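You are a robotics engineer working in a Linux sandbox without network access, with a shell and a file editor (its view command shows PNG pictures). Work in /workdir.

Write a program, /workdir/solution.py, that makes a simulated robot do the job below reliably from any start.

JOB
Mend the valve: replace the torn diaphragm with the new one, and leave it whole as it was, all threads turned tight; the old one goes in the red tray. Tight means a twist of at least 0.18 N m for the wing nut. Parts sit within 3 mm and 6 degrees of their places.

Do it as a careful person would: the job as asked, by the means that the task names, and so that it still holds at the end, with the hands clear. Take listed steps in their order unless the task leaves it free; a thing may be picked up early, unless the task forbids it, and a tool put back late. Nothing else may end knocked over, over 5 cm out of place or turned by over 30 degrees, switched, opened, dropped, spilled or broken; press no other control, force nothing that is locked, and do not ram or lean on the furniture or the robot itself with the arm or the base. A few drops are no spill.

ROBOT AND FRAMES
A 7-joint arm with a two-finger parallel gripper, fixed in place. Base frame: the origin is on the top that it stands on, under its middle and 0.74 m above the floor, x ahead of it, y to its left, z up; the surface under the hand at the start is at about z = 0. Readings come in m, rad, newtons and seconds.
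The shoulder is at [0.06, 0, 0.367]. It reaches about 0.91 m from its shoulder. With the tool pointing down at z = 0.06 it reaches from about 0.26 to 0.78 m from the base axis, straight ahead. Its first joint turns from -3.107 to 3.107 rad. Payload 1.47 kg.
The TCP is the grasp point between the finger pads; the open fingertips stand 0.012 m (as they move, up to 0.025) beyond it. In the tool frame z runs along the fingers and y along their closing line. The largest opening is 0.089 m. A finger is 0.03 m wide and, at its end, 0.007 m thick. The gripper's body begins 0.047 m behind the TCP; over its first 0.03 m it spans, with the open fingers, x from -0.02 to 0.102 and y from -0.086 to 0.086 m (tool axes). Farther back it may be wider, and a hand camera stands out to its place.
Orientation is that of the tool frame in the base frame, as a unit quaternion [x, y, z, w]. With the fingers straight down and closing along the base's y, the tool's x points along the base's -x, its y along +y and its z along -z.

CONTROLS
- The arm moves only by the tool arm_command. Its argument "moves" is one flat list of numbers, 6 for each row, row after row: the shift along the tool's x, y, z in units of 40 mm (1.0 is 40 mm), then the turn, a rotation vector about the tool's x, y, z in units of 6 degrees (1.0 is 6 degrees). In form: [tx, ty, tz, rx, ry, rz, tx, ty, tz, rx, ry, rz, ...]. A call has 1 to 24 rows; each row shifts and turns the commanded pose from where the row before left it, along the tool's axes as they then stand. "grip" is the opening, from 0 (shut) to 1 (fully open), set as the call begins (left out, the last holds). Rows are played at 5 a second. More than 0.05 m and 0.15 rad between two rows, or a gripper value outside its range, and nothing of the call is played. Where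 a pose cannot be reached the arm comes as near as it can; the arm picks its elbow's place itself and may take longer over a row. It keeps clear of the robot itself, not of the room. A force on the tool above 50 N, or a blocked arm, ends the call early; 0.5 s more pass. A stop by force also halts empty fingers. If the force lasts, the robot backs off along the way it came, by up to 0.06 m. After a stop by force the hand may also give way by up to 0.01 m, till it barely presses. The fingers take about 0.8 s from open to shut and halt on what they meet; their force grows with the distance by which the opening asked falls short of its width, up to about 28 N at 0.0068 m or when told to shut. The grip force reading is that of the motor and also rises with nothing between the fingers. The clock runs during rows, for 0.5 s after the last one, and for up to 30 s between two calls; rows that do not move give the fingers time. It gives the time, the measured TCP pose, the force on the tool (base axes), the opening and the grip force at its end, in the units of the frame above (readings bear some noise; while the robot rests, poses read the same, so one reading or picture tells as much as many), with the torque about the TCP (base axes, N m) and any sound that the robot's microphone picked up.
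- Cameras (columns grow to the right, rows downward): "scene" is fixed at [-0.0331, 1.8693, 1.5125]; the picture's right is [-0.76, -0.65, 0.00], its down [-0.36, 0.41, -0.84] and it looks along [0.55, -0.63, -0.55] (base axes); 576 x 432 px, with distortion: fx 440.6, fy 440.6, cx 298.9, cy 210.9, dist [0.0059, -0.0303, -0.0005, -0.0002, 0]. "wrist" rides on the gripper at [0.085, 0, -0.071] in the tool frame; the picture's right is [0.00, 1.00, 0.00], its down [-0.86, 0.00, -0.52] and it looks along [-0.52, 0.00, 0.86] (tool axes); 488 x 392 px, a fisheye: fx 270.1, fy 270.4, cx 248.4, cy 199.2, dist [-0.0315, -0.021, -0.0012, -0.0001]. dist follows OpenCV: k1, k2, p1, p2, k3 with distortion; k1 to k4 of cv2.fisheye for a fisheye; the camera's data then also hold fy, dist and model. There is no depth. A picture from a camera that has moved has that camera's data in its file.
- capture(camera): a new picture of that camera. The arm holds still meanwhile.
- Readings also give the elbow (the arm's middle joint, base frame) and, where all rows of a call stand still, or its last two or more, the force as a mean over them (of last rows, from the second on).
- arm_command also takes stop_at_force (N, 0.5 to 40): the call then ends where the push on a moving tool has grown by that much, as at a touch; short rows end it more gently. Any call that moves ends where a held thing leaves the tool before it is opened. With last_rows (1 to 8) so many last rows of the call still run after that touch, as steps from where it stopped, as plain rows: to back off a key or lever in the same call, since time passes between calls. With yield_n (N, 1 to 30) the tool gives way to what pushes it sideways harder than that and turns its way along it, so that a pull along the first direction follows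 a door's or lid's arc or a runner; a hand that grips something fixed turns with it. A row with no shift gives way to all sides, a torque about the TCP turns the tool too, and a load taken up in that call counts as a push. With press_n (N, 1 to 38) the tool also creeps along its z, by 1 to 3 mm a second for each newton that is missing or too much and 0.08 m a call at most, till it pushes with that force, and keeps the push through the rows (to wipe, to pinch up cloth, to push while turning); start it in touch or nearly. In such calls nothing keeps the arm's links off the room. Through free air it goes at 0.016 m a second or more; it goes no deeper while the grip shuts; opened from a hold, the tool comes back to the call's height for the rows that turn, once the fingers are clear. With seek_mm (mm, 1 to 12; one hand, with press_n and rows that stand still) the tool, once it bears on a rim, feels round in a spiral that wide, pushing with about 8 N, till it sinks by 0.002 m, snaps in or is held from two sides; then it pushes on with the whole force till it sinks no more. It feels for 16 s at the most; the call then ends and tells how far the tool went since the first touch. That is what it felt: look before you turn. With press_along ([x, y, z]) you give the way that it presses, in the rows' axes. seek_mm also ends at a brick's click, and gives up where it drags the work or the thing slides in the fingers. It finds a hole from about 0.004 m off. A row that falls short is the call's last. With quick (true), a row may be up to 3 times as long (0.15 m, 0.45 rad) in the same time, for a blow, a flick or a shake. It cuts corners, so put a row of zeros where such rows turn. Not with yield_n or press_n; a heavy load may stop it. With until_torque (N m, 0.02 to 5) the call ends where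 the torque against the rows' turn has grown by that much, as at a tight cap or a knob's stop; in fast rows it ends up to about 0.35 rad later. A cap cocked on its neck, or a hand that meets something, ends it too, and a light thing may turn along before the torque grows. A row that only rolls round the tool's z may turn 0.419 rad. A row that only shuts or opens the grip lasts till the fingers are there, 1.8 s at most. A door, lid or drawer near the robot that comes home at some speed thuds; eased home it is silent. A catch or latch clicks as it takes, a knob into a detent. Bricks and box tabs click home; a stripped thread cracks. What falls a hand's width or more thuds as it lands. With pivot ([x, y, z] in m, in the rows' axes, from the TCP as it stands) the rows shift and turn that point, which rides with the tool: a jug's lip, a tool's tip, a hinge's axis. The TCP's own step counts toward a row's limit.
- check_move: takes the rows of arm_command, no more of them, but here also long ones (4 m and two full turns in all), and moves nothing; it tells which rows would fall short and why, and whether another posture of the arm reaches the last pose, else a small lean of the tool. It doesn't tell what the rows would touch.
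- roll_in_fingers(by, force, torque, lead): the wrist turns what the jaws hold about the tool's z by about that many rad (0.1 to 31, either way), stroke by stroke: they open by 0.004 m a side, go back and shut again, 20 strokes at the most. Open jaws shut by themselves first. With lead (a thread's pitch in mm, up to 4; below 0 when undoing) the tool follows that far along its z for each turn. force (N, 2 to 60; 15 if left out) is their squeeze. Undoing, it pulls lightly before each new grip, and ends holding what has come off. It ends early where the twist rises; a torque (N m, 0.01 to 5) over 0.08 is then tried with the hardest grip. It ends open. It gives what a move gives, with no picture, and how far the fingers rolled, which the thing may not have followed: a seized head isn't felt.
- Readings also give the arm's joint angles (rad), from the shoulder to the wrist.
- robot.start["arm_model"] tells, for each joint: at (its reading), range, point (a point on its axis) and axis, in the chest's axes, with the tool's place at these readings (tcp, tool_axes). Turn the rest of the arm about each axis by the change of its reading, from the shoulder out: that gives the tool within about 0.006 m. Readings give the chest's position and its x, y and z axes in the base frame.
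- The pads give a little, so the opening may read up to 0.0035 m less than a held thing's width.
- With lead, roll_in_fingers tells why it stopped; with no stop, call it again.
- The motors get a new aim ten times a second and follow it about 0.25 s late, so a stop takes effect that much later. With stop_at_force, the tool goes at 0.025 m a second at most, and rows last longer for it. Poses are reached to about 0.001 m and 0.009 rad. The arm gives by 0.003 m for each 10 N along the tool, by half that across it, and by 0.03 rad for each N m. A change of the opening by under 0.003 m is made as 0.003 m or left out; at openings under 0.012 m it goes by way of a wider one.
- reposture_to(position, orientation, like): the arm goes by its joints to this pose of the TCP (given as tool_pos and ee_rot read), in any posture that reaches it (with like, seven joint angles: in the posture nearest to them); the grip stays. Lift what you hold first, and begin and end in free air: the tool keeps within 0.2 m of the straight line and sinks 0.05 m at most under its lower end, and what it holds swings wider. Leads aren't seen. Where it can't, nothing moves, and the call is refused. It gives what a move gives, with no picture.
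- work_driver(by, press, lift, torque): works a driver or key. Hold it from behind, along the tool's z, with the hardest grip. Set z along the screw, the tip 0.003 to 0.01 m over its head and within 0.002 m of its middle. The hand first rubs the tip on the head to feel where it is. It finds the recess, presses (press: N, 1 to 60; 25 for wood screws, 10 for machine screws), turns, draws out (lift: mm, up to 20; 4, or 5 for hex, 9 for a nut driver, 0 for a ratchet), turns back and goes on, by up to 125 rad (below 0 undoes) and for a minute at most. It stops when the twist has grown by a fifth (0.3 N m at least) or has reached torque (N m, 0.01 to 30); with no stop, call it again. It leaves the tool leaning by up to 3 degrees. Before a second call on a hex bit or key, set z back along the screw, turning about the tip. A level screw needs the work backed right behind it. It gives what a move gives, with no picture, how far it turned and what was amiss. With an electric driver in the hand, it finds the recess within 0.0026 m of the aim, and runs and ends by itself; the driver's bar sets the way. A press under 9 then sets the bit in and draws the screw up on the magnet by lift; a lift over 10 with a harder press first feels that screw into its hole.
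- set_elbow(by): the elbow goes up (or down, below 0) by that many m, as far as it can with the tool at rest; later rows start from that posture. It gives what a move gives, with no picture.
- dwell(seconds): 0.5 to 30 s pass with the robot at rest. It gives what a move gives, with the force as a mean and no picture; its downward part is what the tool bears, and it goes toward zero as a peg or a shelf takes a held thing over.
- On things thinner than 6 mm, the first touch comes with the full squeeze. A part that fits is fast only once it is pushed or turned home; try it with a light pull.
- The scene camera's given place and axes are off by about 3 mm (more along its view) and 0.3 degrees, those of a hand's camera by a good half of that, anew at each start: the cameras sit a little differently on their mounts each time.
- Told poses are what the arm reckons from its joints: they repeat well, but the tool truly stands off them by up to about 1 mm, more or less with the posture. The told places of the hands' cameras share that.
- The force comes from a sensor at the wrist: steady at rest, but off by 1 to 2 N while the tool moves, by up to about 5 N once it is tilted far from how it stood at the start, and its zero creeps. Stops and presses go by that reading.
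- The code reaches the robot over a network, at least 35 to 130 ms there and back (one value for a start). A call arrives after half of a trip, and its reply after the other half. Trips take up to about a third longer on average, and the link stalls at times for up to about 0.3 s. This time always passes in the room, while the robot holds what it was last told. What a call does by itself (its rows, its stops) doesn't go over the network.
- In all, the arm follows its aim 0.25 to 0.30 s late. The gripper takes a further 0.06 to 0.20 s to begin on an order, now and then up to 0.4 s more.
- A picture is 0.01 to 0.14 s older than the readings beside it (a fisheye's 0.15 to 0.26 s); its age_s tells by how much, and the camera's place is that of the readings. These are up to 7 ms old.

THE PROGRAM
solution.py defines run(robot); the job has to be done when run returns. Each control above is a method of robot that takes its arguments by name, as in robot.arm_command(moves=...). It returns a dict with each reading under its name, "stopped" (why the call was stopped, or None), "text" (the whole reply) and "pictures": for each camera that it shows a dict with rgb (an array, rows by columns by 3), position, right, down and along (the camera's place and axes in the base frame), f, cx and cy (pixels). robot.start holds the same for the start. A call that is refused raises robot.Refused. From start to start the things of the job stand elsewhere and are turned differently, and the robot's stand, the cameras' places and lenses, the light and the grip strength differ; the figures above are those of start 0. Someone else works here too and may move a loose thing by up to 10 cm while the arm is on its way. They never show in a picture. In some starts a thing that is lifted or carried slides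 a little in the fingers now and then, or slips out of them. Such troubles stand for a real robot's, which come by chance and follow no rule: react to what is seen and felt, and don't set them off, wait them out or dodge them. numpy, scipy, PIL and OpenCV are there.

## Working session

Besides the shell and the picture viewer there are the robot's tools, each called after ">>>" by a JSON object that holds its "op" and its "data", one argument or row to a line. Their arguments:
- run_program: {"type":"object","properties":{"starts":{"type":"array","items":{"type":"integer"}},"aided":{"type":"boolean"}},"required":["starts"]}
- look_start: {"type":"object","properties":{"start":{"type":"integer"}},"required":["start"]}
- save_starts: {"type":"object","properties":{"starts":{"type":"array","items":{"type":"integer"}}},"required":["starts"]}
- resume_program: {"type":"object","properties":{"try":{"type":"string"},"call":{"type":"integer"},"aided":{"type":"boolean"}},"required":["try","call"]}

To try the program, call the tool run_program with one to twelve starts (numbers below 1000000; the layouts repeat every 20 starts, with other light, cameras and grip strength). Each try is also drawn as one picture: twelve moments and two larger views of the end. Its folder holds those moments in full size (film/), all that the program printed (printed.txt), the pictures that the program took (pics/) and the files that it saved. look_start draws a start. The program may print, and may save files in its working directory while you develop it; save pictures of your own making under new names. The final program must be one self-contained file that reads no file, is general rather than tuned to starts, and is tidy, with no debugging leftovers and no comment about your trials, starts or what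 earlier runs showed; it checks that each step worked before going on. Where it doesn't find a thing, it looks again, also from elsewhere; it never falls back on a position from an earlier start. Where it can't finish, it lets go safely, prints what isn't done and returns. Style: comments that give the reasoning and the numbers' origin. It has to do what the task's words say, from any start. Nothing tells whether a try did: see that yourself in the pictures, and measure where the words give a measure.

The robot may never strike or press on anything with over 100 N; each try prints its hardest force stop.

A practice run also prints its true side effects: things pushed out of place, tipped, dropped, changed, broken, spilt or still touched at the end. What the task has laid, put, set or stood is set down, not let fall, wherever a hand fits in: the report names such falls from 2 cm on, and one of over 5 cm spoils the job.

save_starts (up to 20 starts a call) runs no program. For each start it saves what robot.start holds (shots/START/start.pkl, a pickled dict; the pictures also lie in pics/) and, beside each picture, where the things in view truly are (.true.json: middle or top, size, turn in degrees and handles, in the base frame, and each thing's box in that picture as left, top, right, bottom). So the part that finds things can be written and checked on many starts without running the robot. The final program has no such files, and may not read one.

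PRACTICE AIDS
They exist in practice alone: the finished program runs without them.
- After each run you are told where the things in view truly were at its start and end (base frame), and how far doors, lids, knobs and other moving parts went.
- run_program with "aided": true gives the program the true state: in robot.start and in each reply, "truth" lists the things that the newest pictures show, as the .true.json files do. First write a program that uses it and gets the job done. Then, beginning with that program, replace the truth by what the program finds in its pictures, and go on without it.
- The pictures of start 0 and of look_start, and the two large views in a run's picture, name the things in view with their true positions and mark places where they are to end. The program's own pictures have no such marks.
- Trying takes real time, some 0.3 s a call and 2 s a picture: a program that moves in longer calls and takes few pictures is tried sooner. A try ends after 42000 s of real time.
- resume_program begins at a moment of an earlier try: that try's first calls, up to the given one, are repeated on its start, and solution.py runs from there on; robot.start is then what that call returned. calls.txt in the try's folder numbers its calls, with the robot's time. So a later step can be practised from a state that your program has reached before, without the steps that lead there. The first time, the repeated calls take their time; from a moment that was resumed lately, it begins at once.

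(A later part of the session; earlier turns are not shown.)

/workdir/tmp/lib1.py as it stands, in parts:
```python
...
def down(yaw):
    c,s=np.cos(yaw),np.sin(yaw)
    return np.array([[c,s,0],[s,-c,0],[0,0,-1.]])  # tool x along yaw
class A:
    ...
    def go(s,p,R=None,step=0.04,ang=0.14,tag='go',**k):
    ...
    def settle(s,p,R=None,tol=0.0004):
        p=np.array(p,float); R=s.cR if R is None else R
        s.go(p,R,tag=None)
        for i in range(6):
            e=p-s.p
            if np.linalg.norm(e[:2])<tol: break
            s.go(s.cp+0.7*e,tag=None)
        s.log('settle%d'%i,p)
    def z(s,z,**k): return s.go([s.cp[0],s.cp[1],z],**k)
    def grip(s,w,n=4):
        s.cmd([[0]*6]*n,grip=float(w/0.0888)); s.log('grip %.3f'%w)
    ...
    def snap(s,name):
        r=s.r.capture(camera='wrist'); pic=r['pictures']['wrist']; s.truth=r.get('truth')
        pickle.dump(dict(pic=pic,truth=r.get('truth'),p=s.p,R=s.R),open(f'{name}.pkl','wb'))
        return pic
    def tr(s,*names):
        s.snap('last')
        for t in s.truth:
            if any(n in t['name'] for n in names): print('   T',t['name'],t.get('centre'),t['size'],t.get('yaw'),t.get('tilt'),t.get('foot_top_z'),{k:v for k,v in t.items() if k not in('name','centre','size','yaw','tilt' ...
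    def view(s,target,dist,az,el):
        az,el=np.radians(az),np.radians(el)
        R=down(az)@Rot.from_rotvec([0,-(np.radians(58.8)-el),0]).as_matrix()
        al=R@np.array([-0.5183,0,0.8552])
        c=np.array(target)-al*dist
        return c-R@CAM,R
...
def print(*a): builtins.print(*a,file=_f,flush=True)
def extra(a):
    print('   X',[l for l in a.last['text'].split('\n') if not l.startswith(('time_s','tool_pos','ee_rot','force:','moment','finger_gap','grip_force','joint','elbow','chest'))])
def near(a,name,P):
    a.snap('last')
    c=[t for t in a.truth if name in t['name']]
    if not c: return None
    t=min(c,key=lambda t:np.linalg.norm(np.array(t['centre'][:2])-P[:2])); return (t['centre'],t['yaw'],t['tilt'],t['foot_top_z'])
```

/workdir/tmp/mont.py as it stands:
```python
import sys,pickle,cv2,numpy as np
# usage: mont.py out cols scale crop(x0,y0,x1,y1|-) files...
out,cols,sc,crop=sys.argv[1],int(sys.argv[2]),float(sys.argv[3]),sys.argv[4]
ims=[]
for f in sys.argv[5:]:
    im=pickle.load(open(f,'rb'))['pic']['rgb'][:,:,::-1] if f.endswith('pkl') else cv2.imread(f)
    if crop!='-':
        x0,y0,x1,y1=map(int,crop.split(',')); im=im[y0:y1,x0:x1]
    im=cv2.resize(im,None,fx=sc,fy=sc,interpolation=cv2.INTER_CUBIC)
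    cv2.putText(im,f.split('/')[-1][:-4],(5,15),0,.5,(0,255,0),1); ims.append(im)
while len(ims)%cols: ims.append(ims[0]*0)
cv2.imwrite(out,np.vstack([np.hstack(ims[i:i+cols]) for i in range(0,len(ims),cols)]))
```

>>> {"op": "resume_program", "data": {
  "try": "runs/009_start17",
  "call": 317,
  "aided": true
}}

```text
start 17: the program ran to its end; ended at 560 s after 52 calls; force stops 0; side effects: none; picture: runs/010_start17/film.png
truly, at the start (base frame, m): fill valve body middle [0.501, -0.045, 0.043], turned -168.0 degrees; new diaphragm middle [0.312, -0.067, 0.013], turned -171.0 degrees; valve bonnet middle [0.501, -0.045, 0.079], turned -168.0 degrees; clamp bracket middle [0.501, -0.045, 0.072], turned -168.0 degrees; solenoid coil middle [0.5, -0.04, 0.09], turned -168.0 degrees; wing nut middle [0.543, -0.035, 0.083], turned -168.0 degrees; wing nut middle [0.459, -0.054, 0.083], turned -168.0 degrees; coil cap middle [0.501, -0.045, 0.112], turned -168.0 degrees; scrap top [0.29, -0.215, 0.004], turned 180.0 degrees; white spares tray middle [0.312, -0.067, 0.006], turned -171.0 degrees
truly, at the end (base frame, m): fill valve body middle [0.501, -0.045, 0.043], turned -168.0 degrees; new diaphragm middle [0.312, -0.067, 0.013], turned -171.0 degrees; valve plunger middle [0.501, -0.045, 0.07], turned -168.0 degrees; valve bonnet middle [0.351, 0.122, 0.034], turned -168.0 degrees; clamp bracket middle [0.501, 0.191, 0.003], turned -168.0 degrees; solenoid coil middle [0.489, 0.124, 0.015], turned -168.0 degrees; wing nut middle [0.62, 0.12, 0.008], turned -96.0 degrees; wing nut middle [0.56, 0.12, 0.008], turned -97.0 degrees; coil cap middle [0.42, 0.12, 0.006], turned -168.0 degrees; torn diaphragm middle [0.501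, -0.045, 0.054], turned -168.0 degrees; scrap top [0.29, -0.215, 0.004], turned 180.0 degrees; white spares tray middle [0.312, -0.067, 0.006], turned -171.0 degrees; red tray middle [0.29, -0.215, 0.013], turned 180.0 degrees; dishwasher sump middle [0.56, 0.06, -0.157], turned 0.0 degrees; grey work tray middle [0.798, -0.151, 0.008], turned 178.0 degrees; valve leaflet middle [0.53, -0.43, 0.133], turned 180.0 degrees
```

```bash
cd /workdir; D=$(ls -d runs/* | tail -1); cat $D/log.txt | cut -c1-170 | sed 's/yaw.*F \[/F [/'; tail -n1 $D/calls.txt; python3 tmp/mont.py tmp/a.png 4 2 130,90,370,330 $D/{a0,a1,b0,b1,b2,c0,c1,c2}.pkl
```

```text
go t 500.6 p [0.5018, -0.0439, 0.1598] [ 0.8  0.8 -0.2] F [-0.5, -0.3, -0.6] M [0.05, -0.08, -0.01] gap 0.0468 0.0   
settle2 t 503.2 p [0.5013, -0.0449, 0.0946] [ 0.3 -0.2  0.1] F [-0.7, -0.2, -0.7] M [0.03, -0.13, -0.01] gap 0.0468 0.1   
grip 0.000 t 505.0 p [0.5013, -0.045, 0.0946]  F [-0.9, -0.4, -0.6] M [0.03, -0.14, 0.0] gap 0.0338 28.1   
go t 506.3 p [0.5006, -0.045, 0.0991] [ 0.6  0.7 -0.3] F [-0.5, 0.0, -1.2] M [0.0, -0.09, 0.0] gap 0.0338 27.6   
go t 507.5 p [0.5005, -0.045, 0.1047] [0.5 0.7 0.3] F [-0.6, -0.2, -1.4] M [0.02, -0.12, -0.01] gap 0.0338 28.2   
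go t 508.7 p [0.5004, -0.0449, 0.1096] [0.4 0.8 0.2] F [-0.4, 0.0, -1.5] M [0.03, -0.1, -0.01] gap 0.0338 28.4   
go t 511.5 p [0.5008, -0.0451, 0.1602] [0.8 0.6 0.2] F [-0.6, -0.3, -1.2] M [0.05, -0.1, -0.02] gap 0.0338 28.0   
   T valve bonnet [0.5, -0.045, 0.079] [0.042, 0.042, 0.068] -168.0 0 [0.045, 0.113] {}
   T clamp bracket [0.501, -0.045, 0.137] [0.11, 0.034, 0.006] -168.0 0 [0.134, 0.141] {}
go t 513.6 p [0.5012, 0.1914, 0.16] [1.2 1.4 0. ] F [-0.1, -0.1, -1.0] M [-0.01, -0.05, -0.01] gap 0.0338 28.3   
go t 515.0 p [0.5013, 0.1909, 0.0355] [1.3 0.9 0.5] F [-0.5, -0.2, -1.1] M [0.02, -0.09, 0.0] gap 0.0338 28.0   
go t 517.1 p [0.5012, 0.1909, 0.0257] [ 1.2  0.9 10.7] F [-0.3, 0.0, -0.3] M [0.0, -0.09, 0.0] gap 0.0338 27.7 stopped in row 8: the force on the tool c
grip 0.047 t 518.8 p [0.5012, 0.1909, 0.0257]  F [-0.3, 0.0, -0.4] M [0.0, -0.06, -0.01] gap 0.0464 0.0   
go t 520.3 p [0.5009, 0.1909, 0.1602] [0.9 0.9 0.2] F [-0.1, 0.2, -0.2] M [-0.04, -0.03, -0.01] gap 0.0464 0.0   
   T clamp bracket [0.501, 0.191, 0.003] [0.11, 0.034, 0.006] -168.0 0 [0.0, 0.006] {}
go t 523.5 p [0.5016, -0.0437, 0.1605] [0.6 1.  0.5] F [-0.3, 0.1, -0.6] M [0.0, -0.07, -0.01] gap 0.0889 0.0   
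go t 525.0 p [0.4918, 0.0019, 0.1445] [0.6 0.4 0.8] F [0.3, 0.6, -1.4] M [-0.18, -0.02, -0.02] gap 0.0889 0.1   
go t 526.6 p [0.5017, -0.0437, 0.1603] [0.7 1.  0.3] F [-0.8, 0.0, -0.4] M [-0.01, -0.13, -0.01] gap 0.0317 0.1   
settle5 t 531.7 p [0.5012, -0.0449, 0.1114] [ 0.2 -0.2 -0.6] F [-0.3, 0.2, -0.3] M [-0.01, -0.08, -0.01] gap 0.0317 0.0   
grip 0.000 t 533.9 p [0.5013, -0.0449, 0.1114]  F [-0.3, 0.1, -0.2] M [0.0, -0.1, -0.02] gap 0.0148 27.6   
go t 535.7 p [0.5013, -0.045, 0.1154] [0.9 1.2 0. ] F [-0.4, -0.2, -0.9] M [0.02, -0.08, 0.0] gap 0.0148 27.4   
go t 537.3 p [0.5009, -0.0449, 0.1198] [0.5 1.3 0.4] F [-0.5, 0.0, -1.0] M [-0.01, -0.1, -0.01] gap 0.0148 27.6   
go t 538.9 p [0.5014, -0.0442, 0.124] [1.  2.  0.6] F [-0.4, 0.1, -0.9] M [-0.02, -0.07, -0.01] gap 0.0148 28.1   
go t 542.3 p [0.501, -0.045, 0.1907] [0.6 1.2 0.7] F [-0.5, 0.0, -1.0] M [0.0, -0.1, 0.0] gap 0.0148 27.9   
   T valve plunger [0.501, -0.045, 0.07] [0.008, 0.008, 0.03] -168.0 0 [0.055, 0.085] {}
   T valve bonnet [0.501, -0.045, 0.159] [0.042, 0.042, 0.068] -167.0 0 [0.125, 0.193] {}
   T torn diaphragm [0.501, -0.045, 0.054] [0.026, 0.026, 0.018] -168.0 0 [0.045, 0.063] {}
go t 544.5 p [0.351, 0.1208, 0.1908] [1.  0.8 0.8] F [-0.3, -0.1, -0.7] M [0.01, -0.08, -0.01] gap 0.0148 27.7   
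go t 546.0 p [0.3516, 0.1211, 0.0815] [1.6 1.1 1.5] F [-0.4, 0.0, -0.6] M [0.0, -0.09, -0.01] gap 0.0148 27.6   
go t 548.5 p [0.3512, 0.1215, 0.0666] [ 1.2  1.5 16.6] F [-0.7, 0.3, 0.4] M [-0.05, -0.08, 0.01] gap 0.0148 28.1 stopped in row 9: the force on the to
grip 0.035 t 550.3 p [0.3512, 0.1214, 0.0666]  F [-0.4, 0.4, -0.5] M [-0.06, -0.09, 0.0] gap 0.0349 0.1   
go t 551.8 p [0.3515, 0.1215, 0.1599] [ 1.5  1.5 -0.1] F [-0.5, 0.1, 0.0] M [-0.01, -0.12, -0.01] gap 0.0349 0.0   
   T valve bonnet [0.351, 0.122, 0.034] [0.042, 0.042, 0.068] -168.0 0 [0.0, 0.068] {}
go t 553.8 p [0.5022, -0.0439, 0.1588] [ 1.2  0.8 -1.2] F [-0.3, 0.2, 0.1] M [-0.01, -0.09, -0.01] gap 0.0889 0.0   
go t 555.2 p [0.5085, -0.0747, 0.1077] [ 0.9  1.1 -0.5] F [-1.0, 0.1, 0.9] M [-0.07, -0.17, -0.06] gap 0.0889 0.0   
go t 556.7 p [0.5041, -0.0522, 0.1165] [ 1.3  0.8 -0.6] F [-0.5, 0.2, -0.2] M [-0.02, -0.1, 0.0] gap 0.0889 0.1   
go t 558.2 p [0.4984, -0.0282, 0.115] [ 0.8  0.4 -0.3] F [0.3, 0.3, -1.2] M [-0.1, 0.0, -0.03] gap 0.0889 0.1   
   T valve plunger [0.501, -0.045, 0.07] [0.008, 0.008, 0.03] -168.0 0 [0.055, 0.085] {}
   T torn diaphragm [0.501, -0.045, 0.054] [0.026, 0.026, 0.018] -168.0 0 [0.045, 0.063] {}
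['fill valve body', 'new diaphragm', 'valve plunger', 'valve bonnet', 'clamp bracket', 'solenoid coil', 'wing nut', 'wing nut', 'torn diaphragm', 'scrap', 'white spares t
go t 559.6 p [0.5022, -0.0425, 0.1398] [ 1.2  2.2 -0.2] F [-0.4, -0.1, -0.4] M [0.01, -0.07, 0.0] gap 0.0889 0.0   
369 559.6 s arm_command
```

View /workdir/tmp/a.png

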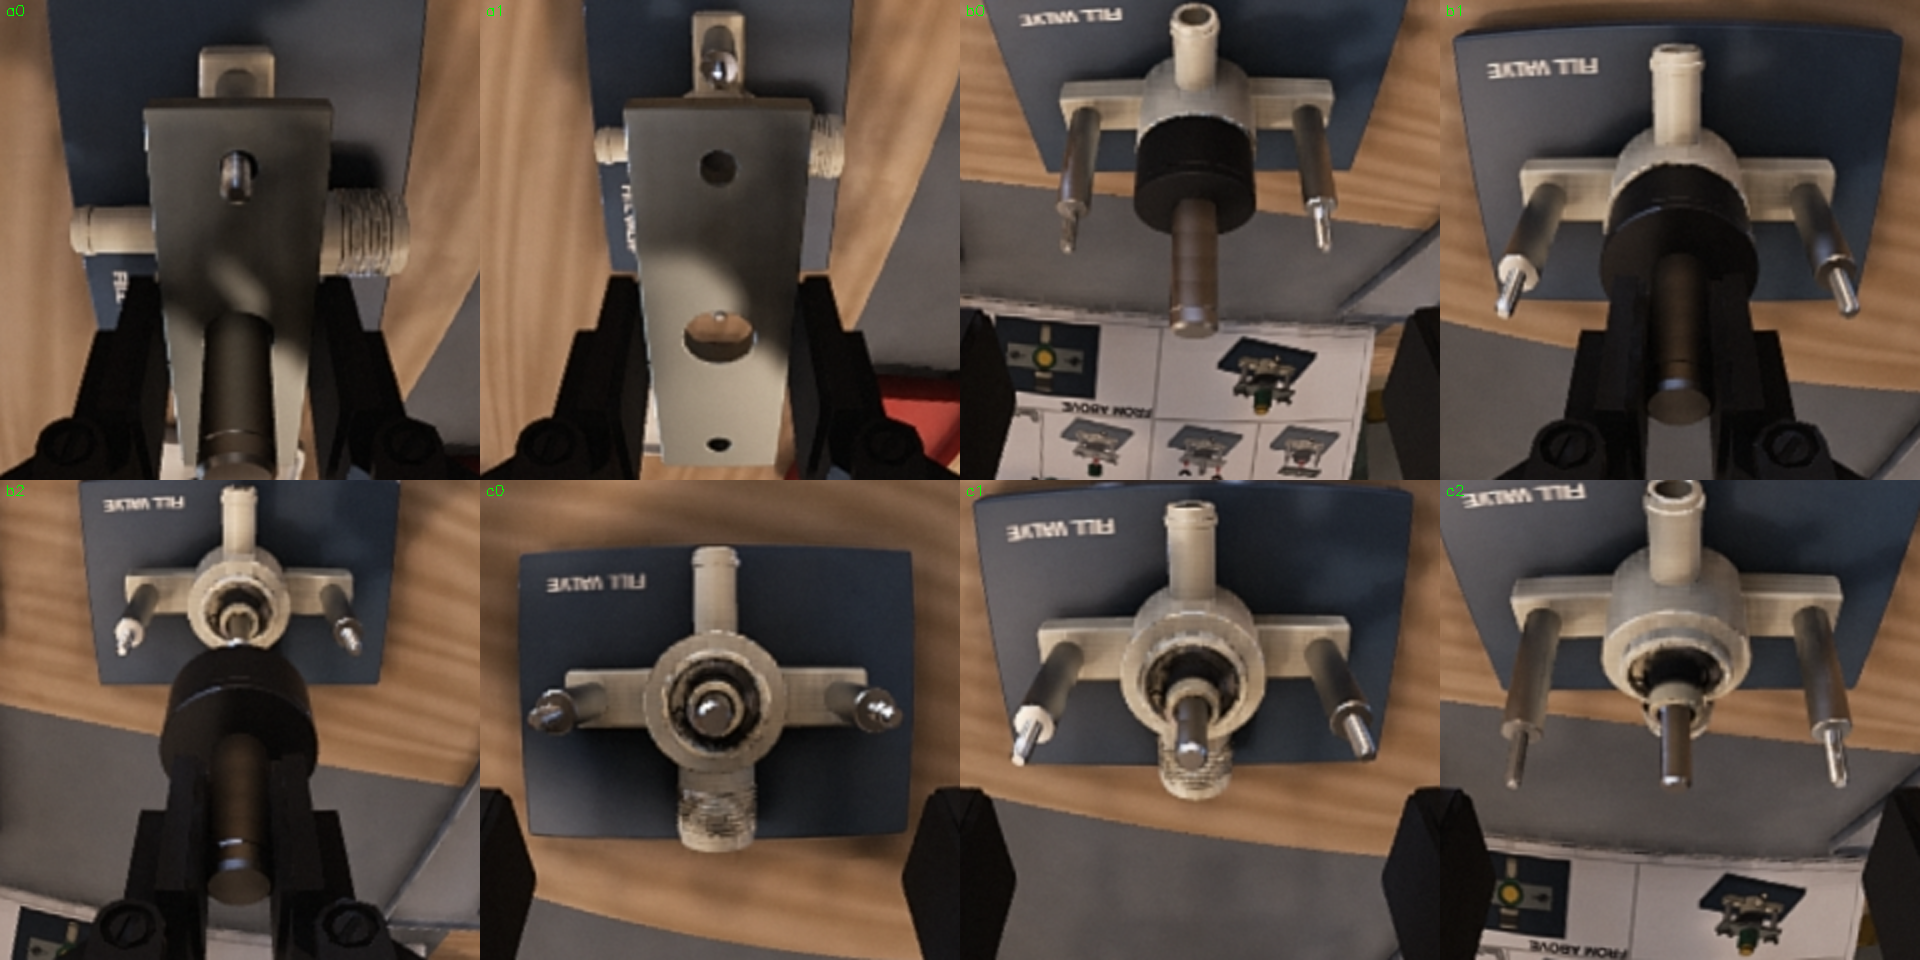

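```bash
cd /workdir
cat > tmp/m.py <<'E'
def run(robot):
    a=A(robot)
    R=down(psi-np.pi/2)
    a.go(V+Z*0.13,R,grip=0.025/0.0888)
    a.settle(V+Z*0.095); a.grip(0); a.snap('a0')
    for k in range(3): a.z(a.cp[2]+0.003,step=0.001)
    a.z(0.15,step=0.01); a.snap('a1'); a.tr('plunger','torn')
    a.go([0.4,0.19,0.15]); a.z(0.05); a.z(0.03,step=0.002,stop_at_force=2); a.grip(0.025); a.z(0.15); a.tr('plunger')
    a.go(V+Z*0.15,grip=0.03/0.0888); a.go(V+Z*0.11); a.snap('a2')
    a.settle(V+Z*0.078); a.grip(0); a.snap('a3')
    for k in range(3): a.z(a.cp[2]+0.003,step=0.001)
    a.z(0.15,step=0.01); a.snap('b0'); a.tr('torn')
    a.go([0.29,-0.215,0.15],down(np.pi/2)); a.z(0.05); a.z(0.03,step=0.002,stop_at_force=2); a.grip(0.03); a.z(0.15); a.tr('torn')
    D=np.array([0.312,-0.067,0])
    a.go(D+Z*0.15,R); a.z(0.07); a.snap('b1'); a.settle(D+Z*0.037); a.grip(0); a.z(0.15); a.snap('b2')
    a.go(V+Z*0.15,grip=0); a.z(0.12)
    p=a.cp.copy()
    for i,el in enumerate([85]):
        pp,RR=a.view(V+Z*0.045,0.17,102,el); a.go(pp,RR); a.snap('b3')
    a.go(p,R)
    a.settle(V+Z*0.088); a.z(0.07,step=0.001,stop_at_force=3); a.tr('new'); extra(a)
    a.grip(0.03); a.z(0.12); a.tr('new'); a.snap('c0')
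E
cat tmp/lib1.py tmp/m.py > solution.py
```

```text
(no output)
```

>>> {"op": "resume_program", "data": {
  "try": "runs/010_start17",
  "call": 369,
  "aided": true
}}

```text
start 17: the program ran to its end; ended at 634 s after 66 calls; force stops 1, the hardest at 50 N; side effects: none; picture: runs/011_start17/film.png
truly, at the start (base frame, m): fill valve body middle [0.501, -0.045, 0.043], turned -168.0 degrees; new diaphragm middle [0.312, -0.067, 0.013], turned -171.0 degrees; valve bonnet middle [0.501, -0.045, 0.079], turned -168.0 degrees; clamp bracket middle [0.501, -0.045, 0.072], turned -168.0 degrees; solenoid coil middle [0.5, -0.04, 0.09], turned -168.0 degrees; wing nut middle [0.543, -0.035, 0.083], turned -168.0 degrees; wing nut middle [0.459, -0.054, 0.083], turned -168.0 degrees; coil cap middle [0.501, -0.045, 0.112], turned -168.0 degrees; scrap top [0.29, -0.215, 0.004], turned 180.0 degrees; white spares tray middle [0.312, -0.067, 0.006], turned -171.0 degrees
truly, at the end (base frame, m): fill valve body middle [0.501, -0.045, 0.043], turned -168.0 degrees; new diaphragm middle [0.342, -0.079, 0.013], turned -167.0 degrees; valve bonnet middle [0.351, 0.122, 0.034], turned -168.0 degrees; clamp bracket middle [0.501, 0.191, 0.003], turned -168.0 degrees; solenoid coil middle [0.489, 0.124, 0.015], turned -168.0 degrees; wing nut middle [0.62, 0.12, 0.008], turned -96.0 degrees; wing nut middle [0.56, 0.12, 0.008], turned -97.0 degrees; coil cap middle [0.42, 0.12, 0.006], turned -168.0 degrees; torn diaphragm middle [0.29, -0.214, 0.013], turned -180.0 degrees; scrap top [0.29, -0.215, 0.004], turned 180.0 degrees; white spares tray middle [0.312, -0.067, 0.006], turned -171.0 degrees; red tray middle [0.29, -0.215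, 0.013], turned 180.0 degrees; dishwasher sump middle [0.56, 0.06, -0.157], turned 0.0 degrees; grey work tray middle [0.798, -0.151, 0.008], turned 178.0 degrees; valve leaflet middle [0.53, -0.43, 0.133], turned 180.0 degrees
```

```bash
cd /workdir; D=$(ls -d runs/* | tail -1); cat $D/log.txt | cut -c1-170 | sed 's/yaw.*F \[/F [/'; tail -n1 $D/calls.txt; python3 tmp/mont.py tmp/a.png 4 2 130,90,370,330 $D/{a1,a2,a3,b0,b1,b2,b3,c0}.pkl
```

```text
go t 560.9 p [0.5007, -0.0459, 0.1295] [-0.3 -1.2 -0.5] F [-0.4, 0.1, -0.2] M [-0.02, -0.09, -0.01] gap 0.0256 0.1   
settle2 t 563.4 p [0.5012, -0.0445, 0.0952] [0.2 0.2 0.2] F [-0.7, 0.2, -0.7] M [-0.02, -0.13, -0.01] gap 0.0256 0.0   
grip 0.000 t 565.2 p [0.5005, -0.0447, 0.0954]  F [-0.6, 0.0, -0.6] M [0.0, -0.11, -0.01] gap 0.0079 27.9   
go t 566.7 p [0.5006, -0.0446, 0.0983] [-0.4 -0.4  0.1] F [-0.6, 0.3, -0.9] M [-0.05, -0.12, 0.0] gap 0.0079 27.6   
go t 568.1 p [0.501, -0.0447, 0.1017] [ 0.  -0.5  0.5] F [-0.5, 0.1, -0.7] M [-0.01, -0.1, 0.0] gap 0.0079 28.2   
go t 569.6 p [0.5008, -0.0447, 0.1047] [-0.2 -0.5  0.5] F [-0.5, 0.0, -0.9] M [0.0, -0.1, 0.0] gap 0.0079 28.4   
go t 571.2 p [0.5006, -0.0455, 0.1503] [-0.4 -1.3  0.3] F [-0.4, 0.4, -0.7] M [-0.06, -0.08, -0.01] gap 0.0079 28.0   
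   T valve plunger [0.501, -0.045, 0.125] [0.008, 0.008, 0.03] -168.0 0 [0.11, 0.14] {}
   T torn diaphragm [0.501, -0.045, 0.054] [0.026, 0.026, 0.018] -168.0 0 [0.045, 0.063] {}
go t 573.5 p [0.3997, 0.1893, 0.1507] [-0.3 -0.7  0.7] F [-0.4, 0.5, -0.9] M [-0.07, -0.09, -0.02] gap 0.0079 28.3   
go t 574.7 p [0.401, 0.1901, 0.0511] [1.  0.1 1.1] F [-0.4, 0.2, -0.6] M [-0.02, -0.1, 0.0] gap 0.0079 28.0   
go t 576.9 p [0.4, 0.1898, 0.04] [ 0.  -0.2 10. ] F [-0.4, 0.3, -0.3] M [-0.03, -0.09, -0.01] gap 0.0079 27.7 stopped in row 8: the force on the tool 
grip 0.025 t 578.7 p [0.4, 0.1898, 0.04]  F [-0.5, 0.2, -0.5] M [-0.05, -0.1, -0.01] gap 0.0248 0.0   
go t 579.9 p [0.4004, 0.1894, 0.15] [ 0.4 -0.6  0. ] F [-0.5, 0.6, -0.7] M [-0.08, -0.1, 0.0] gap 0.0248 0.0   
   T valve plunger [0.4, 0.19, 0.015] [0.008, 0.008, 0.03] -168.0 0 [0.0, 0.03] {}
go t 582.8 p [0.5012, -0.0437, 0.1497] [ 0.2  1.  -0.3] F [-0.7, 0.3, -0.6] M [-0.04, -0.13, -0.01] gap 0.0295 0.1   
go t 584.4 p [0.5011, -0.0448, 0.1097] [ 0.1 -0.1 -0.3] F [-0.7, 0.1, -0.6] M [0.0, -0.12, 0.0] gap 0.0295 0.0   
settle0 t 585.4 p [0.5013, -0.0446, 0.0775] [ 0.3  0.1 -0.5] F [-0.9, -0.2, -0.5] M [0.02, -0.16, -0.01] gap 0.0295 0.0   
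grip 0.000 t 587.2 p [0.5015, -0.045, 0.0781]  F [-1.1, 0.1, 1.3] M [-0.01, -0.11, 0.0] gap 0.0079 28.1   
go t 588.7 p [0.501, -0.0453, 0.0812] [ 0.  -0.6  0.2] F [-0.6, -0.1, -0.6] M [0.01, -0.12, 0.0] gap 0.0079 27.8   
go t 590.1 p [0.5013, -0.0449, 0.0843] [ 0.3 -0.2  0.3] F [-0.4, 0.0, -0.5] M [-0.01, -0.08, 0.0] gap 0.0079 27.9   
go t 591.6 p [0.5013, -0.045, 0.0874] [ 0.3 -0.3  0.4] F [-0.3, 0.0, -0.5] M [-0.01, -0.08, -0.01] gap 0.0079 28.1   
go t 593.6 p [0.5008, -0.0452, 0.1498] [-0.2 -0.5 -0.2] F [-0.6, 0.1, -0.7] M [-0.02, -0.12, -0.01] gap 0.0079 28.4   
   T torn diaphragm [0.501, -0.045, 0.126] [0.026, 0.026, 0.018] -168.0 0 [0.117, 0.135] {}
go t 595.8 p [0.2896, -0.2156, 0.1496] [-0.4 -0.6 -0.4] F [-0.3, 0.3, -0.8] M [-0.05, -0.07, 0.0] gap 0.0079 27.9   
go t 597.0 p [0.2899, -0.215, 0.0495] [-0.1  0.  -0.5] F [-0.4, 0.4, -0.4] M [-0.05, -0.07, 0.0] gap 0.0079 27.9   
go t 599.5 p [0.2898, -0.2146, 0.037] [-0.2  0.4  7. ] F [-0.6, 0.1, -0.2] M [0.0, -0.07, 0.0] gap 0.0079 27.5 stopped in row 10: the force on the tool
grip 0.030 t 601.4 p [0.2898, -0.2146, 0.037]  F [-0.4, 0.0, -0.7] M [-0.01, -0.08, 0.01] gap 0.0302 0.0   
go t 602.7 p [0.2893, -0.2154, 0.1501] [-0.7 -0.4  0.1] F [-0.3, 0.0, -0.6] M [-0.01, -0.08, -0.01] gap 0.0302 0.1   
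   T torn diaphragm [0.29, -0.214, 0.013] [0.026, 0.026, 0.018] -180.0 0 [0.004, 0.022] {}
go t 604.2 p [0.3117, -0.0672, 0.1505] [-0.3 -0.2  0.5] F [-0.9, 0.5, -0.5] M [-0.06, -0.18, 0.0] gap 0.0302 0.0   
go t 606.2 p [0.3123, -0.067, 0.0708] [0.3 0.  0.8] F [-0.4, 0.1, -0.6] M [-0.02, -0.09, -0.02] gap 0.0302 0.0   
settle5 t 611.5 p [0.312, -0.0673, 0.0375] [ 0.  -0.3  0.5] F [2.2, 2.3, 13.7] M [-0.14, -0.42, 0.08] gap 0.0317 3.2   
grip 0.000 t 613.3 p [0.3078, -0.0674, 0.0321]  F [-0.7, 0.1, -0.5] M [-0.02, -0.14, 0.01] gap 0.0 22.8   
go t 614.7 p [0.3053, -0.0668, 0.1482] [-0.3  0.9 -1.8] F [-0.2, 0.5, -0.6] M [-0.08, -0.05, -0.01] gap 0.0 22.2   
go t 616.5 p [0.5022, -0.0444, 0.1504] [1.2 0.3 0.4] F [-0.7, 0.0, -0.6] M [0.0, -0.13, 0.0] gap 0.0 22.5   
go t 617.5 p [0.5023, -0.0436, 0.1205] [1.3 1.1 0.5] F [-0.7, 0.1, -0.7] M [-0.01, -0.13, -0.01] gap 0.0 22.9   
go t 618.9 p [0.5094, -0.073, 0.1146] [2.2 1.1 1.5] F [-0.9, 0.5, 0.6] M [-0.08, -0.17, -0.06] gap 0.0 22.3   
go t 620.6 p [0.5021, -0.044, 0.1207] [1.1 0.7 0.7] F [-0.5, 0.1, -0.4] M [0.0, -0.09, -0.01] gap 0.0 22.3   
settle5 t 627.1 p [0.501, -0.0437, 0.0874] [ 0.   1.  -0.6] F [-0.7, 0.0, -0.6] M [-0.02, -0.12, -0.01] gap 0.0 22.5   
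go t 630.9 p [0.5013, -0.0442, 0.0743] [1.4 0.8 4.3] F [-0.7, 0.1, 0.0] M [-0.01, -0.12, 0.01] gap 0.0 22.9 stopped in row 16: the force on the tool c
   T new diaphragm [0.342, -0.079, 0.013] [0.026, 0.026, 0.018] -167.0 0 [0.004, 0.022] {}
   X ['stops so far: 1, the hardest at 50 N', "stopped in row 16: the force on the tool changed by as much as was asked; the commanded pose now lies on the row's line, as
grip 0.030 t 632.8 p [0.5015, -0.0441, 0.0748]  F [0.1, 0.2, 1.0] M [0.03, -0.11, 0.0] gap 0.0299 0.0   
go t 634.0 p [0.5004, -0.0446, 0.1204] [0.5 0.4 0.4] F [-0.7, 0.0, -0.5] M [-0.01, -0.15, -0.01] gap 0.0299 0.2   
   T new diaphragm [0.342, -0.079, 0.013] [0.026, 0.026, 0.018] -167.0 0 [0.004, 0.022] {}
435 634.2 s capture
```

View /workdir/tmp/a.png

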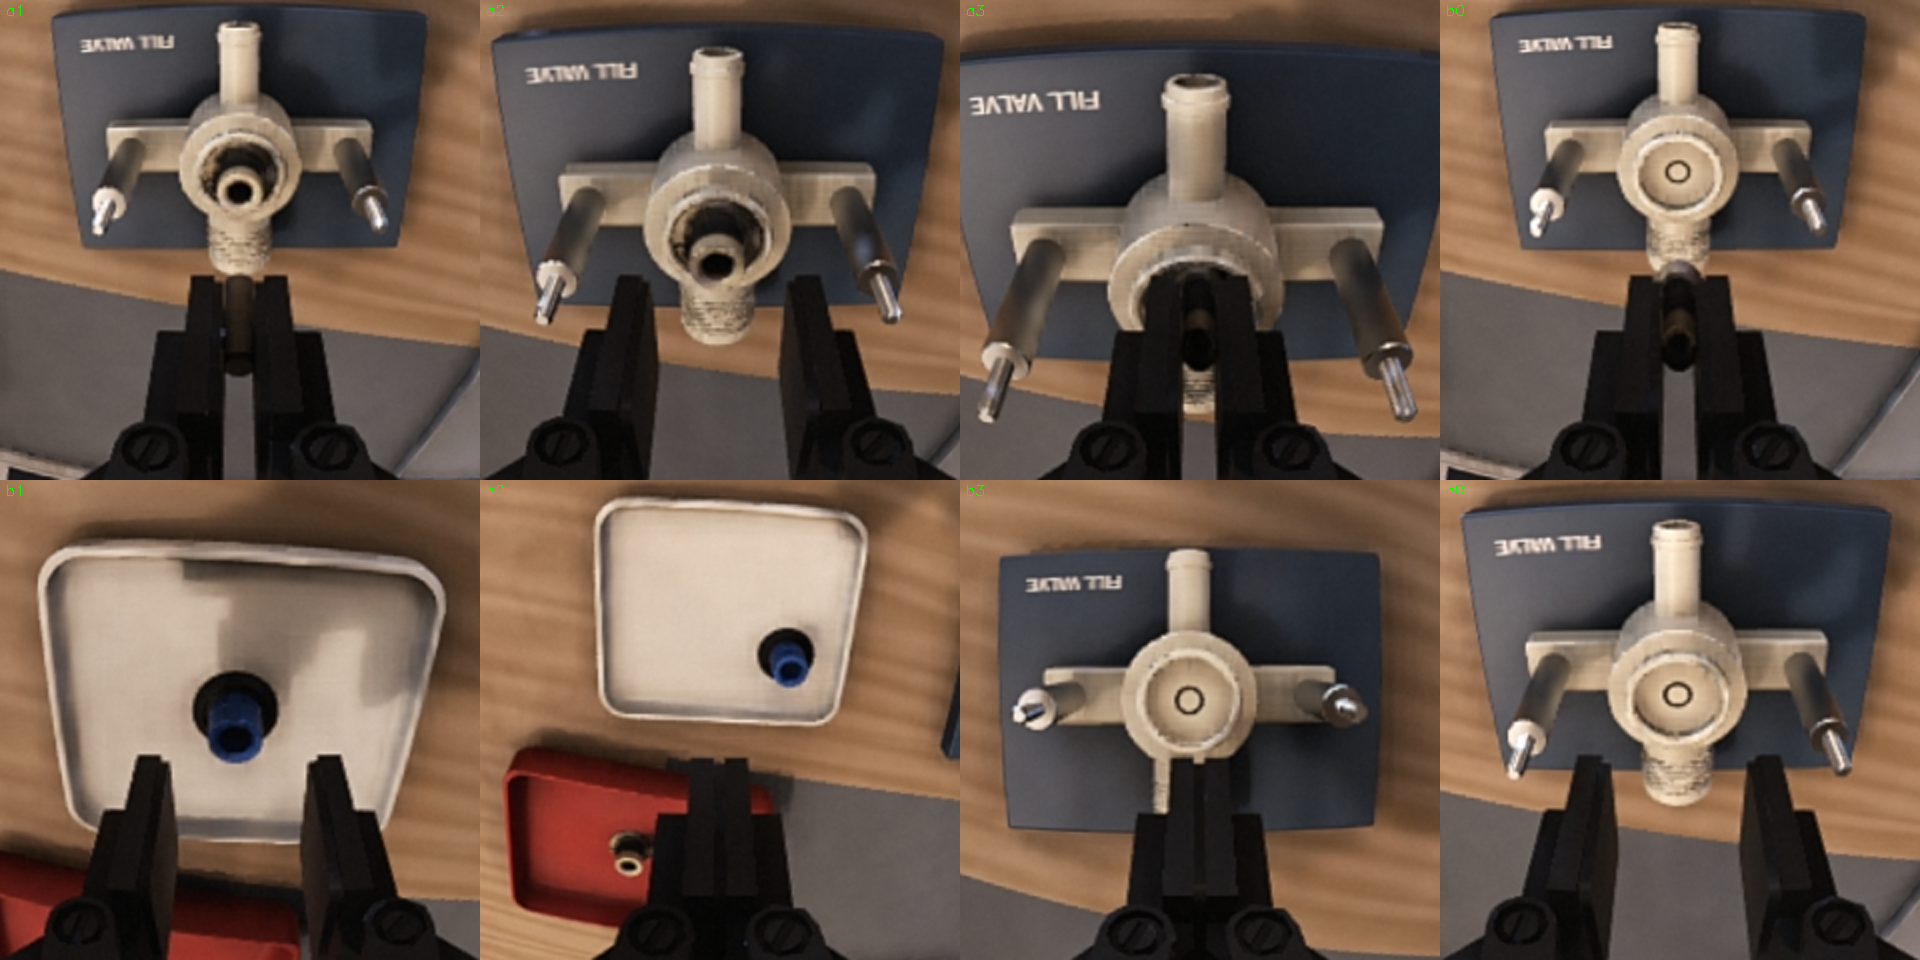

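```bash
cd /workdir; sed -n '404,418p' runs/011_start17/calls.txt
cat > tmp/m.py <<'E'
def run(robot):
    a=A(robot)
    a.tr('new')
    for z in [0.065,0.06,0.055,0.05,0.045,0.04,0.037]:
        a.z(z,step=0.002,stop_at_force=3); a.tr('new','white'); a.snap('a%d'%(z*1000))
        if a.last['stopped']: break
E
cat tmp/lib1.py tmp/m.py > solution.py
```

```text
404 602.7 s arm_command
405 602.8 s capture
406 604.2 s arm_command
407 606.2 s arm_command
408 606.2 s capture
409 607.5 s arm_command
410 608.3 s arm_command
411 609.1 s arm_command
412 609.9 s arm_command
413 610.7 s arm_command
414 611.5 s arm_command
415 613.3 s arm_command
416 614.7 s arm_command
417 614.8 s capture
418 616.5 s arm_command
```

>>> {"op": "resume_program", "data": {
  "try": "runs/011_start17",
  "call": 408,
  "aided": true
}}

```text
start 17: the program ran to its end; ended at 614 s after 16 calls; force stops 0; side effects: fv diaphragm is still touched; picture: runs/012_start17/film.png
truly, at the start (base frame, m): fill valve body middle [0.501, -0.045, 0.043], turned -168.0 degrees; new diaphragm middle [0.312, -0.067, 0.013], turned -171.0 degrees; valve bonnet middle [0.501, -0.045, 0.079], turned -168.0 degrees; clamp bracket middle [0.501, -0.045, 0.072], turned -168.0 degrees; solenoid coil middle [0.5, -0.04, 0.09], turned -168.0 degrees; wing nut middle [0.543, -0.035, 0.083], turned -168.0 degrees; wing nut middle [0.459, -0.054, 0.083], turned -168.0 degrees; coil cap middle [0.501, -0.045, 0.112], turned -168.0 degrees; scrap top [0.29, -0.215, 0.004], turned 180.0 degrees; white spares tray middle [0.312, -0.067, 0.006], turned -171.0 degrees
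truly, at the end (base frame, m): fill valve body middle [0.501, -0.045, 0.043], turned -168.0 degrees; new diaphragm middle [0.339, -0.079, 0.012], turned -169.0 degrees; valve bonnet middle [0.351, 0.122, 0.034], turned -168.0 degrees; clamp bracket middle [0.501, 0.191, 0.003], turned -168.0 degrees; solenoid coil middle [0.489, 0.124, 0.015], turned -168.0 degrees; coil cap middle [0.42, 0.12, 0.006], turned -168.0 degrees; torn diaphragm middle [0.29, -0.214, 0.013], turned -180.0 degrees; white spares tray middle [0.312, -0.067, 0.006], turned -171.0 degrees; red tray middle [0.29, -0.215, 0.013], turned 180.0 degrees; teal t-shirt middle [0.153, 0.102, -0.15], its own corners (two of the hem, then the upper outer ends) [[0.183, 0.118, -0.172], [0.156, 0.121, -0.18], [0.083, 0.18, -0.18], [0.193, 0.007, -0.179]], the middle of its top edge [0.112, 0.08, -0.179], 21% lying open; white washing tub middle [0.154, 0.101, -0.15], turned 8.0 degrees; dishwasher sump middle [0.56, 0.06, -0.157], turned 0.0 degrees; valve leaflet middle [0.53, -0.43, 0.133], turned 180.0 degrees; test rig middle [0.165, 0.115, -0.313], turned 0.0 degrees
```

```bash
cd /workdir; D=$(ls -d runs/* | tail -1); cat $D/log.txt | cut -c1-170 | sed 's/yaw.*F \[/F [/' | grep -v white; tail -n1 $D/calls.txt
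```

```text
   T new diaphragm [0.339, -0.079, 0.013] [0.026, 0.026, 0.018] -169.0 0 [0.004, 0.022] {}
go t 607.6 p [0.3123, -0.067, 0.0643] [ 0.  -0.2 -0.7] F [-0.6, 0.0, -0.6] M [0.0, -0.12, 0.0] gap 0.0302 0.1   
   T new diaphragm [0.339, -0.079, 0.013] [0.026, 0.026, 0.018] -169.0 0 [0.004, 0.022] {}
go t 609.0 p [0.312, -0.0668, 0.0593] [-0.3  0.  -0.7] F [-0.4, 0.2, -0.5] M [-0.04, -0.08, 0.0] gap 0.0302 0.0   
   T new diaphragm [0.339, -0.079, 0.013] [0.026, 0.026, 0.018] -169.0 0 [0.004, 0.022] {}
go t 611.2 p [0.3119, -0.0664, 0.0541] [-0.4  0.4 -0.9] F [-0.6, 0.4, -0.7] M [-0.08, -0.11, -0.01] gap 0.0302 0.1   
   T new diaphragm [0.339, -0.079, 0.013] [0.026, 0.026, 0.018] -169.0 0 [0.004, 0.022] {}
go t 612.6 p [0.3117, -0.0664, 0.0487] [-0.6  0.4 -1.3] F [-0.6, 0.1, -0.3] M [-0.03, -0.12, -0.01] gap 0.0302 0.0   
   T new diaphragm [0.339, -0.079, 0.013] [0.026, 0.026, 0.018] -169.0 0 [0.004, 0.022] {}
go t 614.3 p [0.3125, -0.0665, 0.0455] [0.2 0.3 0.5] F [-0.1, 0.2, 0.6] M [-0.06, -0.14, 0.0] gap 0.0302 0.1 stopped in row 3: the force on the tool c
   T new diaphragm [0.339, -0.079, 0.012] [0.026, 0.026, 0.018] -169.0 0 [0.003, 0.021] {}
424 614.5 s capture
```

```bash
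cd /workdir
cat >> tmp/lib1.py <<'E'
def st(a,p,R=None,tol=0.0003):
    # closed loop from measured pose
    p=np.array(p,float); R=a.cR if R is None else R
    for i in range(8):
        e=p-a.p
        if i and np.linalg.norm(e[:2])<tol and abs(e[2])<0.0006: break
        a.cp=a.p; a.go(a.p+e*(1 if i==0 else 0.7),R,tag=None)
    a.cp=p.copy()
def probe(a,P,ztop,zbot,offs,name,f=3):
    for o in offs:
        st(a,P+np.array(o)*1e-3+Z*ztop)
        a.z(zbot,step=0.0015,stop_at_force=f,tag=None)
        l=a.last
        print('probe',name,o,'z %.4f'%a.p[2],'xy',np.round((a.p-P)[:2]*1e3,1),'F',l['force'],'M',l['moment'],l['finger_gap'],'stop' if l['stopped'] else '',near(a,name,P),l.get('sound',''))
        if o is not offs[-1]: a.cp=a.p; a.z(ztop,step=0.005,tag=None)
def pick(a,P,z,w,R=None,zs=0.16):
    a.cp=a.p; a.z(zs,tag=None); a.go(P+Z*zs,R,grip=w/0.0888,tag=None); st(a,P+Z*(z+0.02)); st(a,P+Z*z); a.grip(0); a.z(zs,tag=None)
E
cat > tmp/m.py <<'E'
def run(robot):
    a=A(robot)
    R=down(psi-np.pi/2)
    pick(a,np.array([0.339,-0.079,0]),0.037,0.03,R)
    a.go(V+Z*0.16); a.tr('new')
    probe(a,V,0.087,0.072,[W*0,W*1,W*2,W*3,U*1.5,U*2.5,W*0],'new')
    a.grip(0.03); a.z(0.12); a.tr('new'); a.snap('a0')
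    pick(a,np.array([0.4,0.19,0]),0.040,0.025,R)
    a.go(V+Z*0.16); a.tr('plunger')
    probe(a,V,0.107,0.09,[W*0,W*1,W*2,U*1,U*2,W*0],'plunger')
    a.grip(0.025); a.z(0.13); a.tr('new','plunger'); a.snap('a1')
    pick(a,np.array([0.351,0.1215,0]),0.0666,0.035,R,zs=0.19)
    a.go(V+Z*0.19); a.tr('bonnet')
    probe(a,V,0.155,0.105,[W*0,W*1,W*2,W*3,U*1,U*2,W*0],'bonnet')
    a.grip(0.035); a.z(0.16); a.tr('bonnet'); a.snap('a2')
    R2=down(psi-np.pi)
    pick(a,np.array([0.501,0.191,0]),0.0257,0.047,R2)
    a.go(V+Z*0.16); a.tr('bracket')
    probe(a,V,0.143,0.09,[W*0,W*1,W*2,U*1,U*2,W*0],'bracket')
    a.grip(0.047); a.z(0.16); a.tr('bonnet','bracket'); a.snap('a3')
E
cat tmp/lib1.py tmp/m.py > solution.py
```

```text
(no output)
```

>>> {"op": "resume_program", "data": {
  "try": "runs/011_start17",
  "call": 408,
  "aided": true
}}

```text
start 17: the program ran to its end; ended at 976 s after 317 calls; force stops 0; side effects: none; picture: runs/013_start17/film.png
truly, at the start (base frame, m): fill valve body middle [0.501, -0.045, 0.043], turned -168.0 degrees; new diaphragm middle [0.312, -0.067, 0.013], turned -171.0 degrees; valve bonnet middle [0.501, -0.045, 0.079], turned -168.0 degrees; clamp bracket middle [0.501, -0.045, 0.072], turned -168.0 degrees; solenoid coil middle [0.5, -0.04, 0.09], turned -168.0 degrees; wing nut middle [0.543, -0.035, 0.083], turned -168.0 degrees; wing nut middle [0.459, -0.054, 0.083], turned -168.0 degrees; coil cap middle [0.501, -0.045, 0.112], turned -168.0 degrees; scrap top [0.29, -0.215, 0.004], turned 180.0 degrees; white spares tray middle [0.312, -0.067, 0.006], turned -171.0 degrees
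truly, at the end (base frame, m): fill valve body middle [0.501, -0.045, 0.043], turned -168.0 degrees; valve bonnet middle [0.501, -0.045, 0.079], turned -168.0 degrees; clamp bracket middle [0.502, -0.044, 0.072], turned -168.0 degrees; solenoid coil middle [0.489, 0.124, 0.015], turned -168.0 degrees; wing nut middle [0.62, 0.12, 0.008], turned -96.0 degrees; wing nut middle [0.56, 0.12, 0.008], turned -97.0 degrees; coil cap middle [0.42, 0.12, 0.006], turned -168.0 degrees; scrap top [0.29, -0.215, 0.004], turned 180.0 degrees; white spares tray middle [0.312, -0.067, 0.006], turned -171.0 degrees; red tray middle [0.29, -0.215, 0.013], turned 180.0 degrees; grey work tray middle [0.798, -0.151, 0.008], turned 178.0 degrees; dishwasher sump middle [0.56, 0.06, -0.157], turned 0.0 degrees; valve leaflet middle [0.53, -0.43, 0.133], turned 180.0 degrees
```

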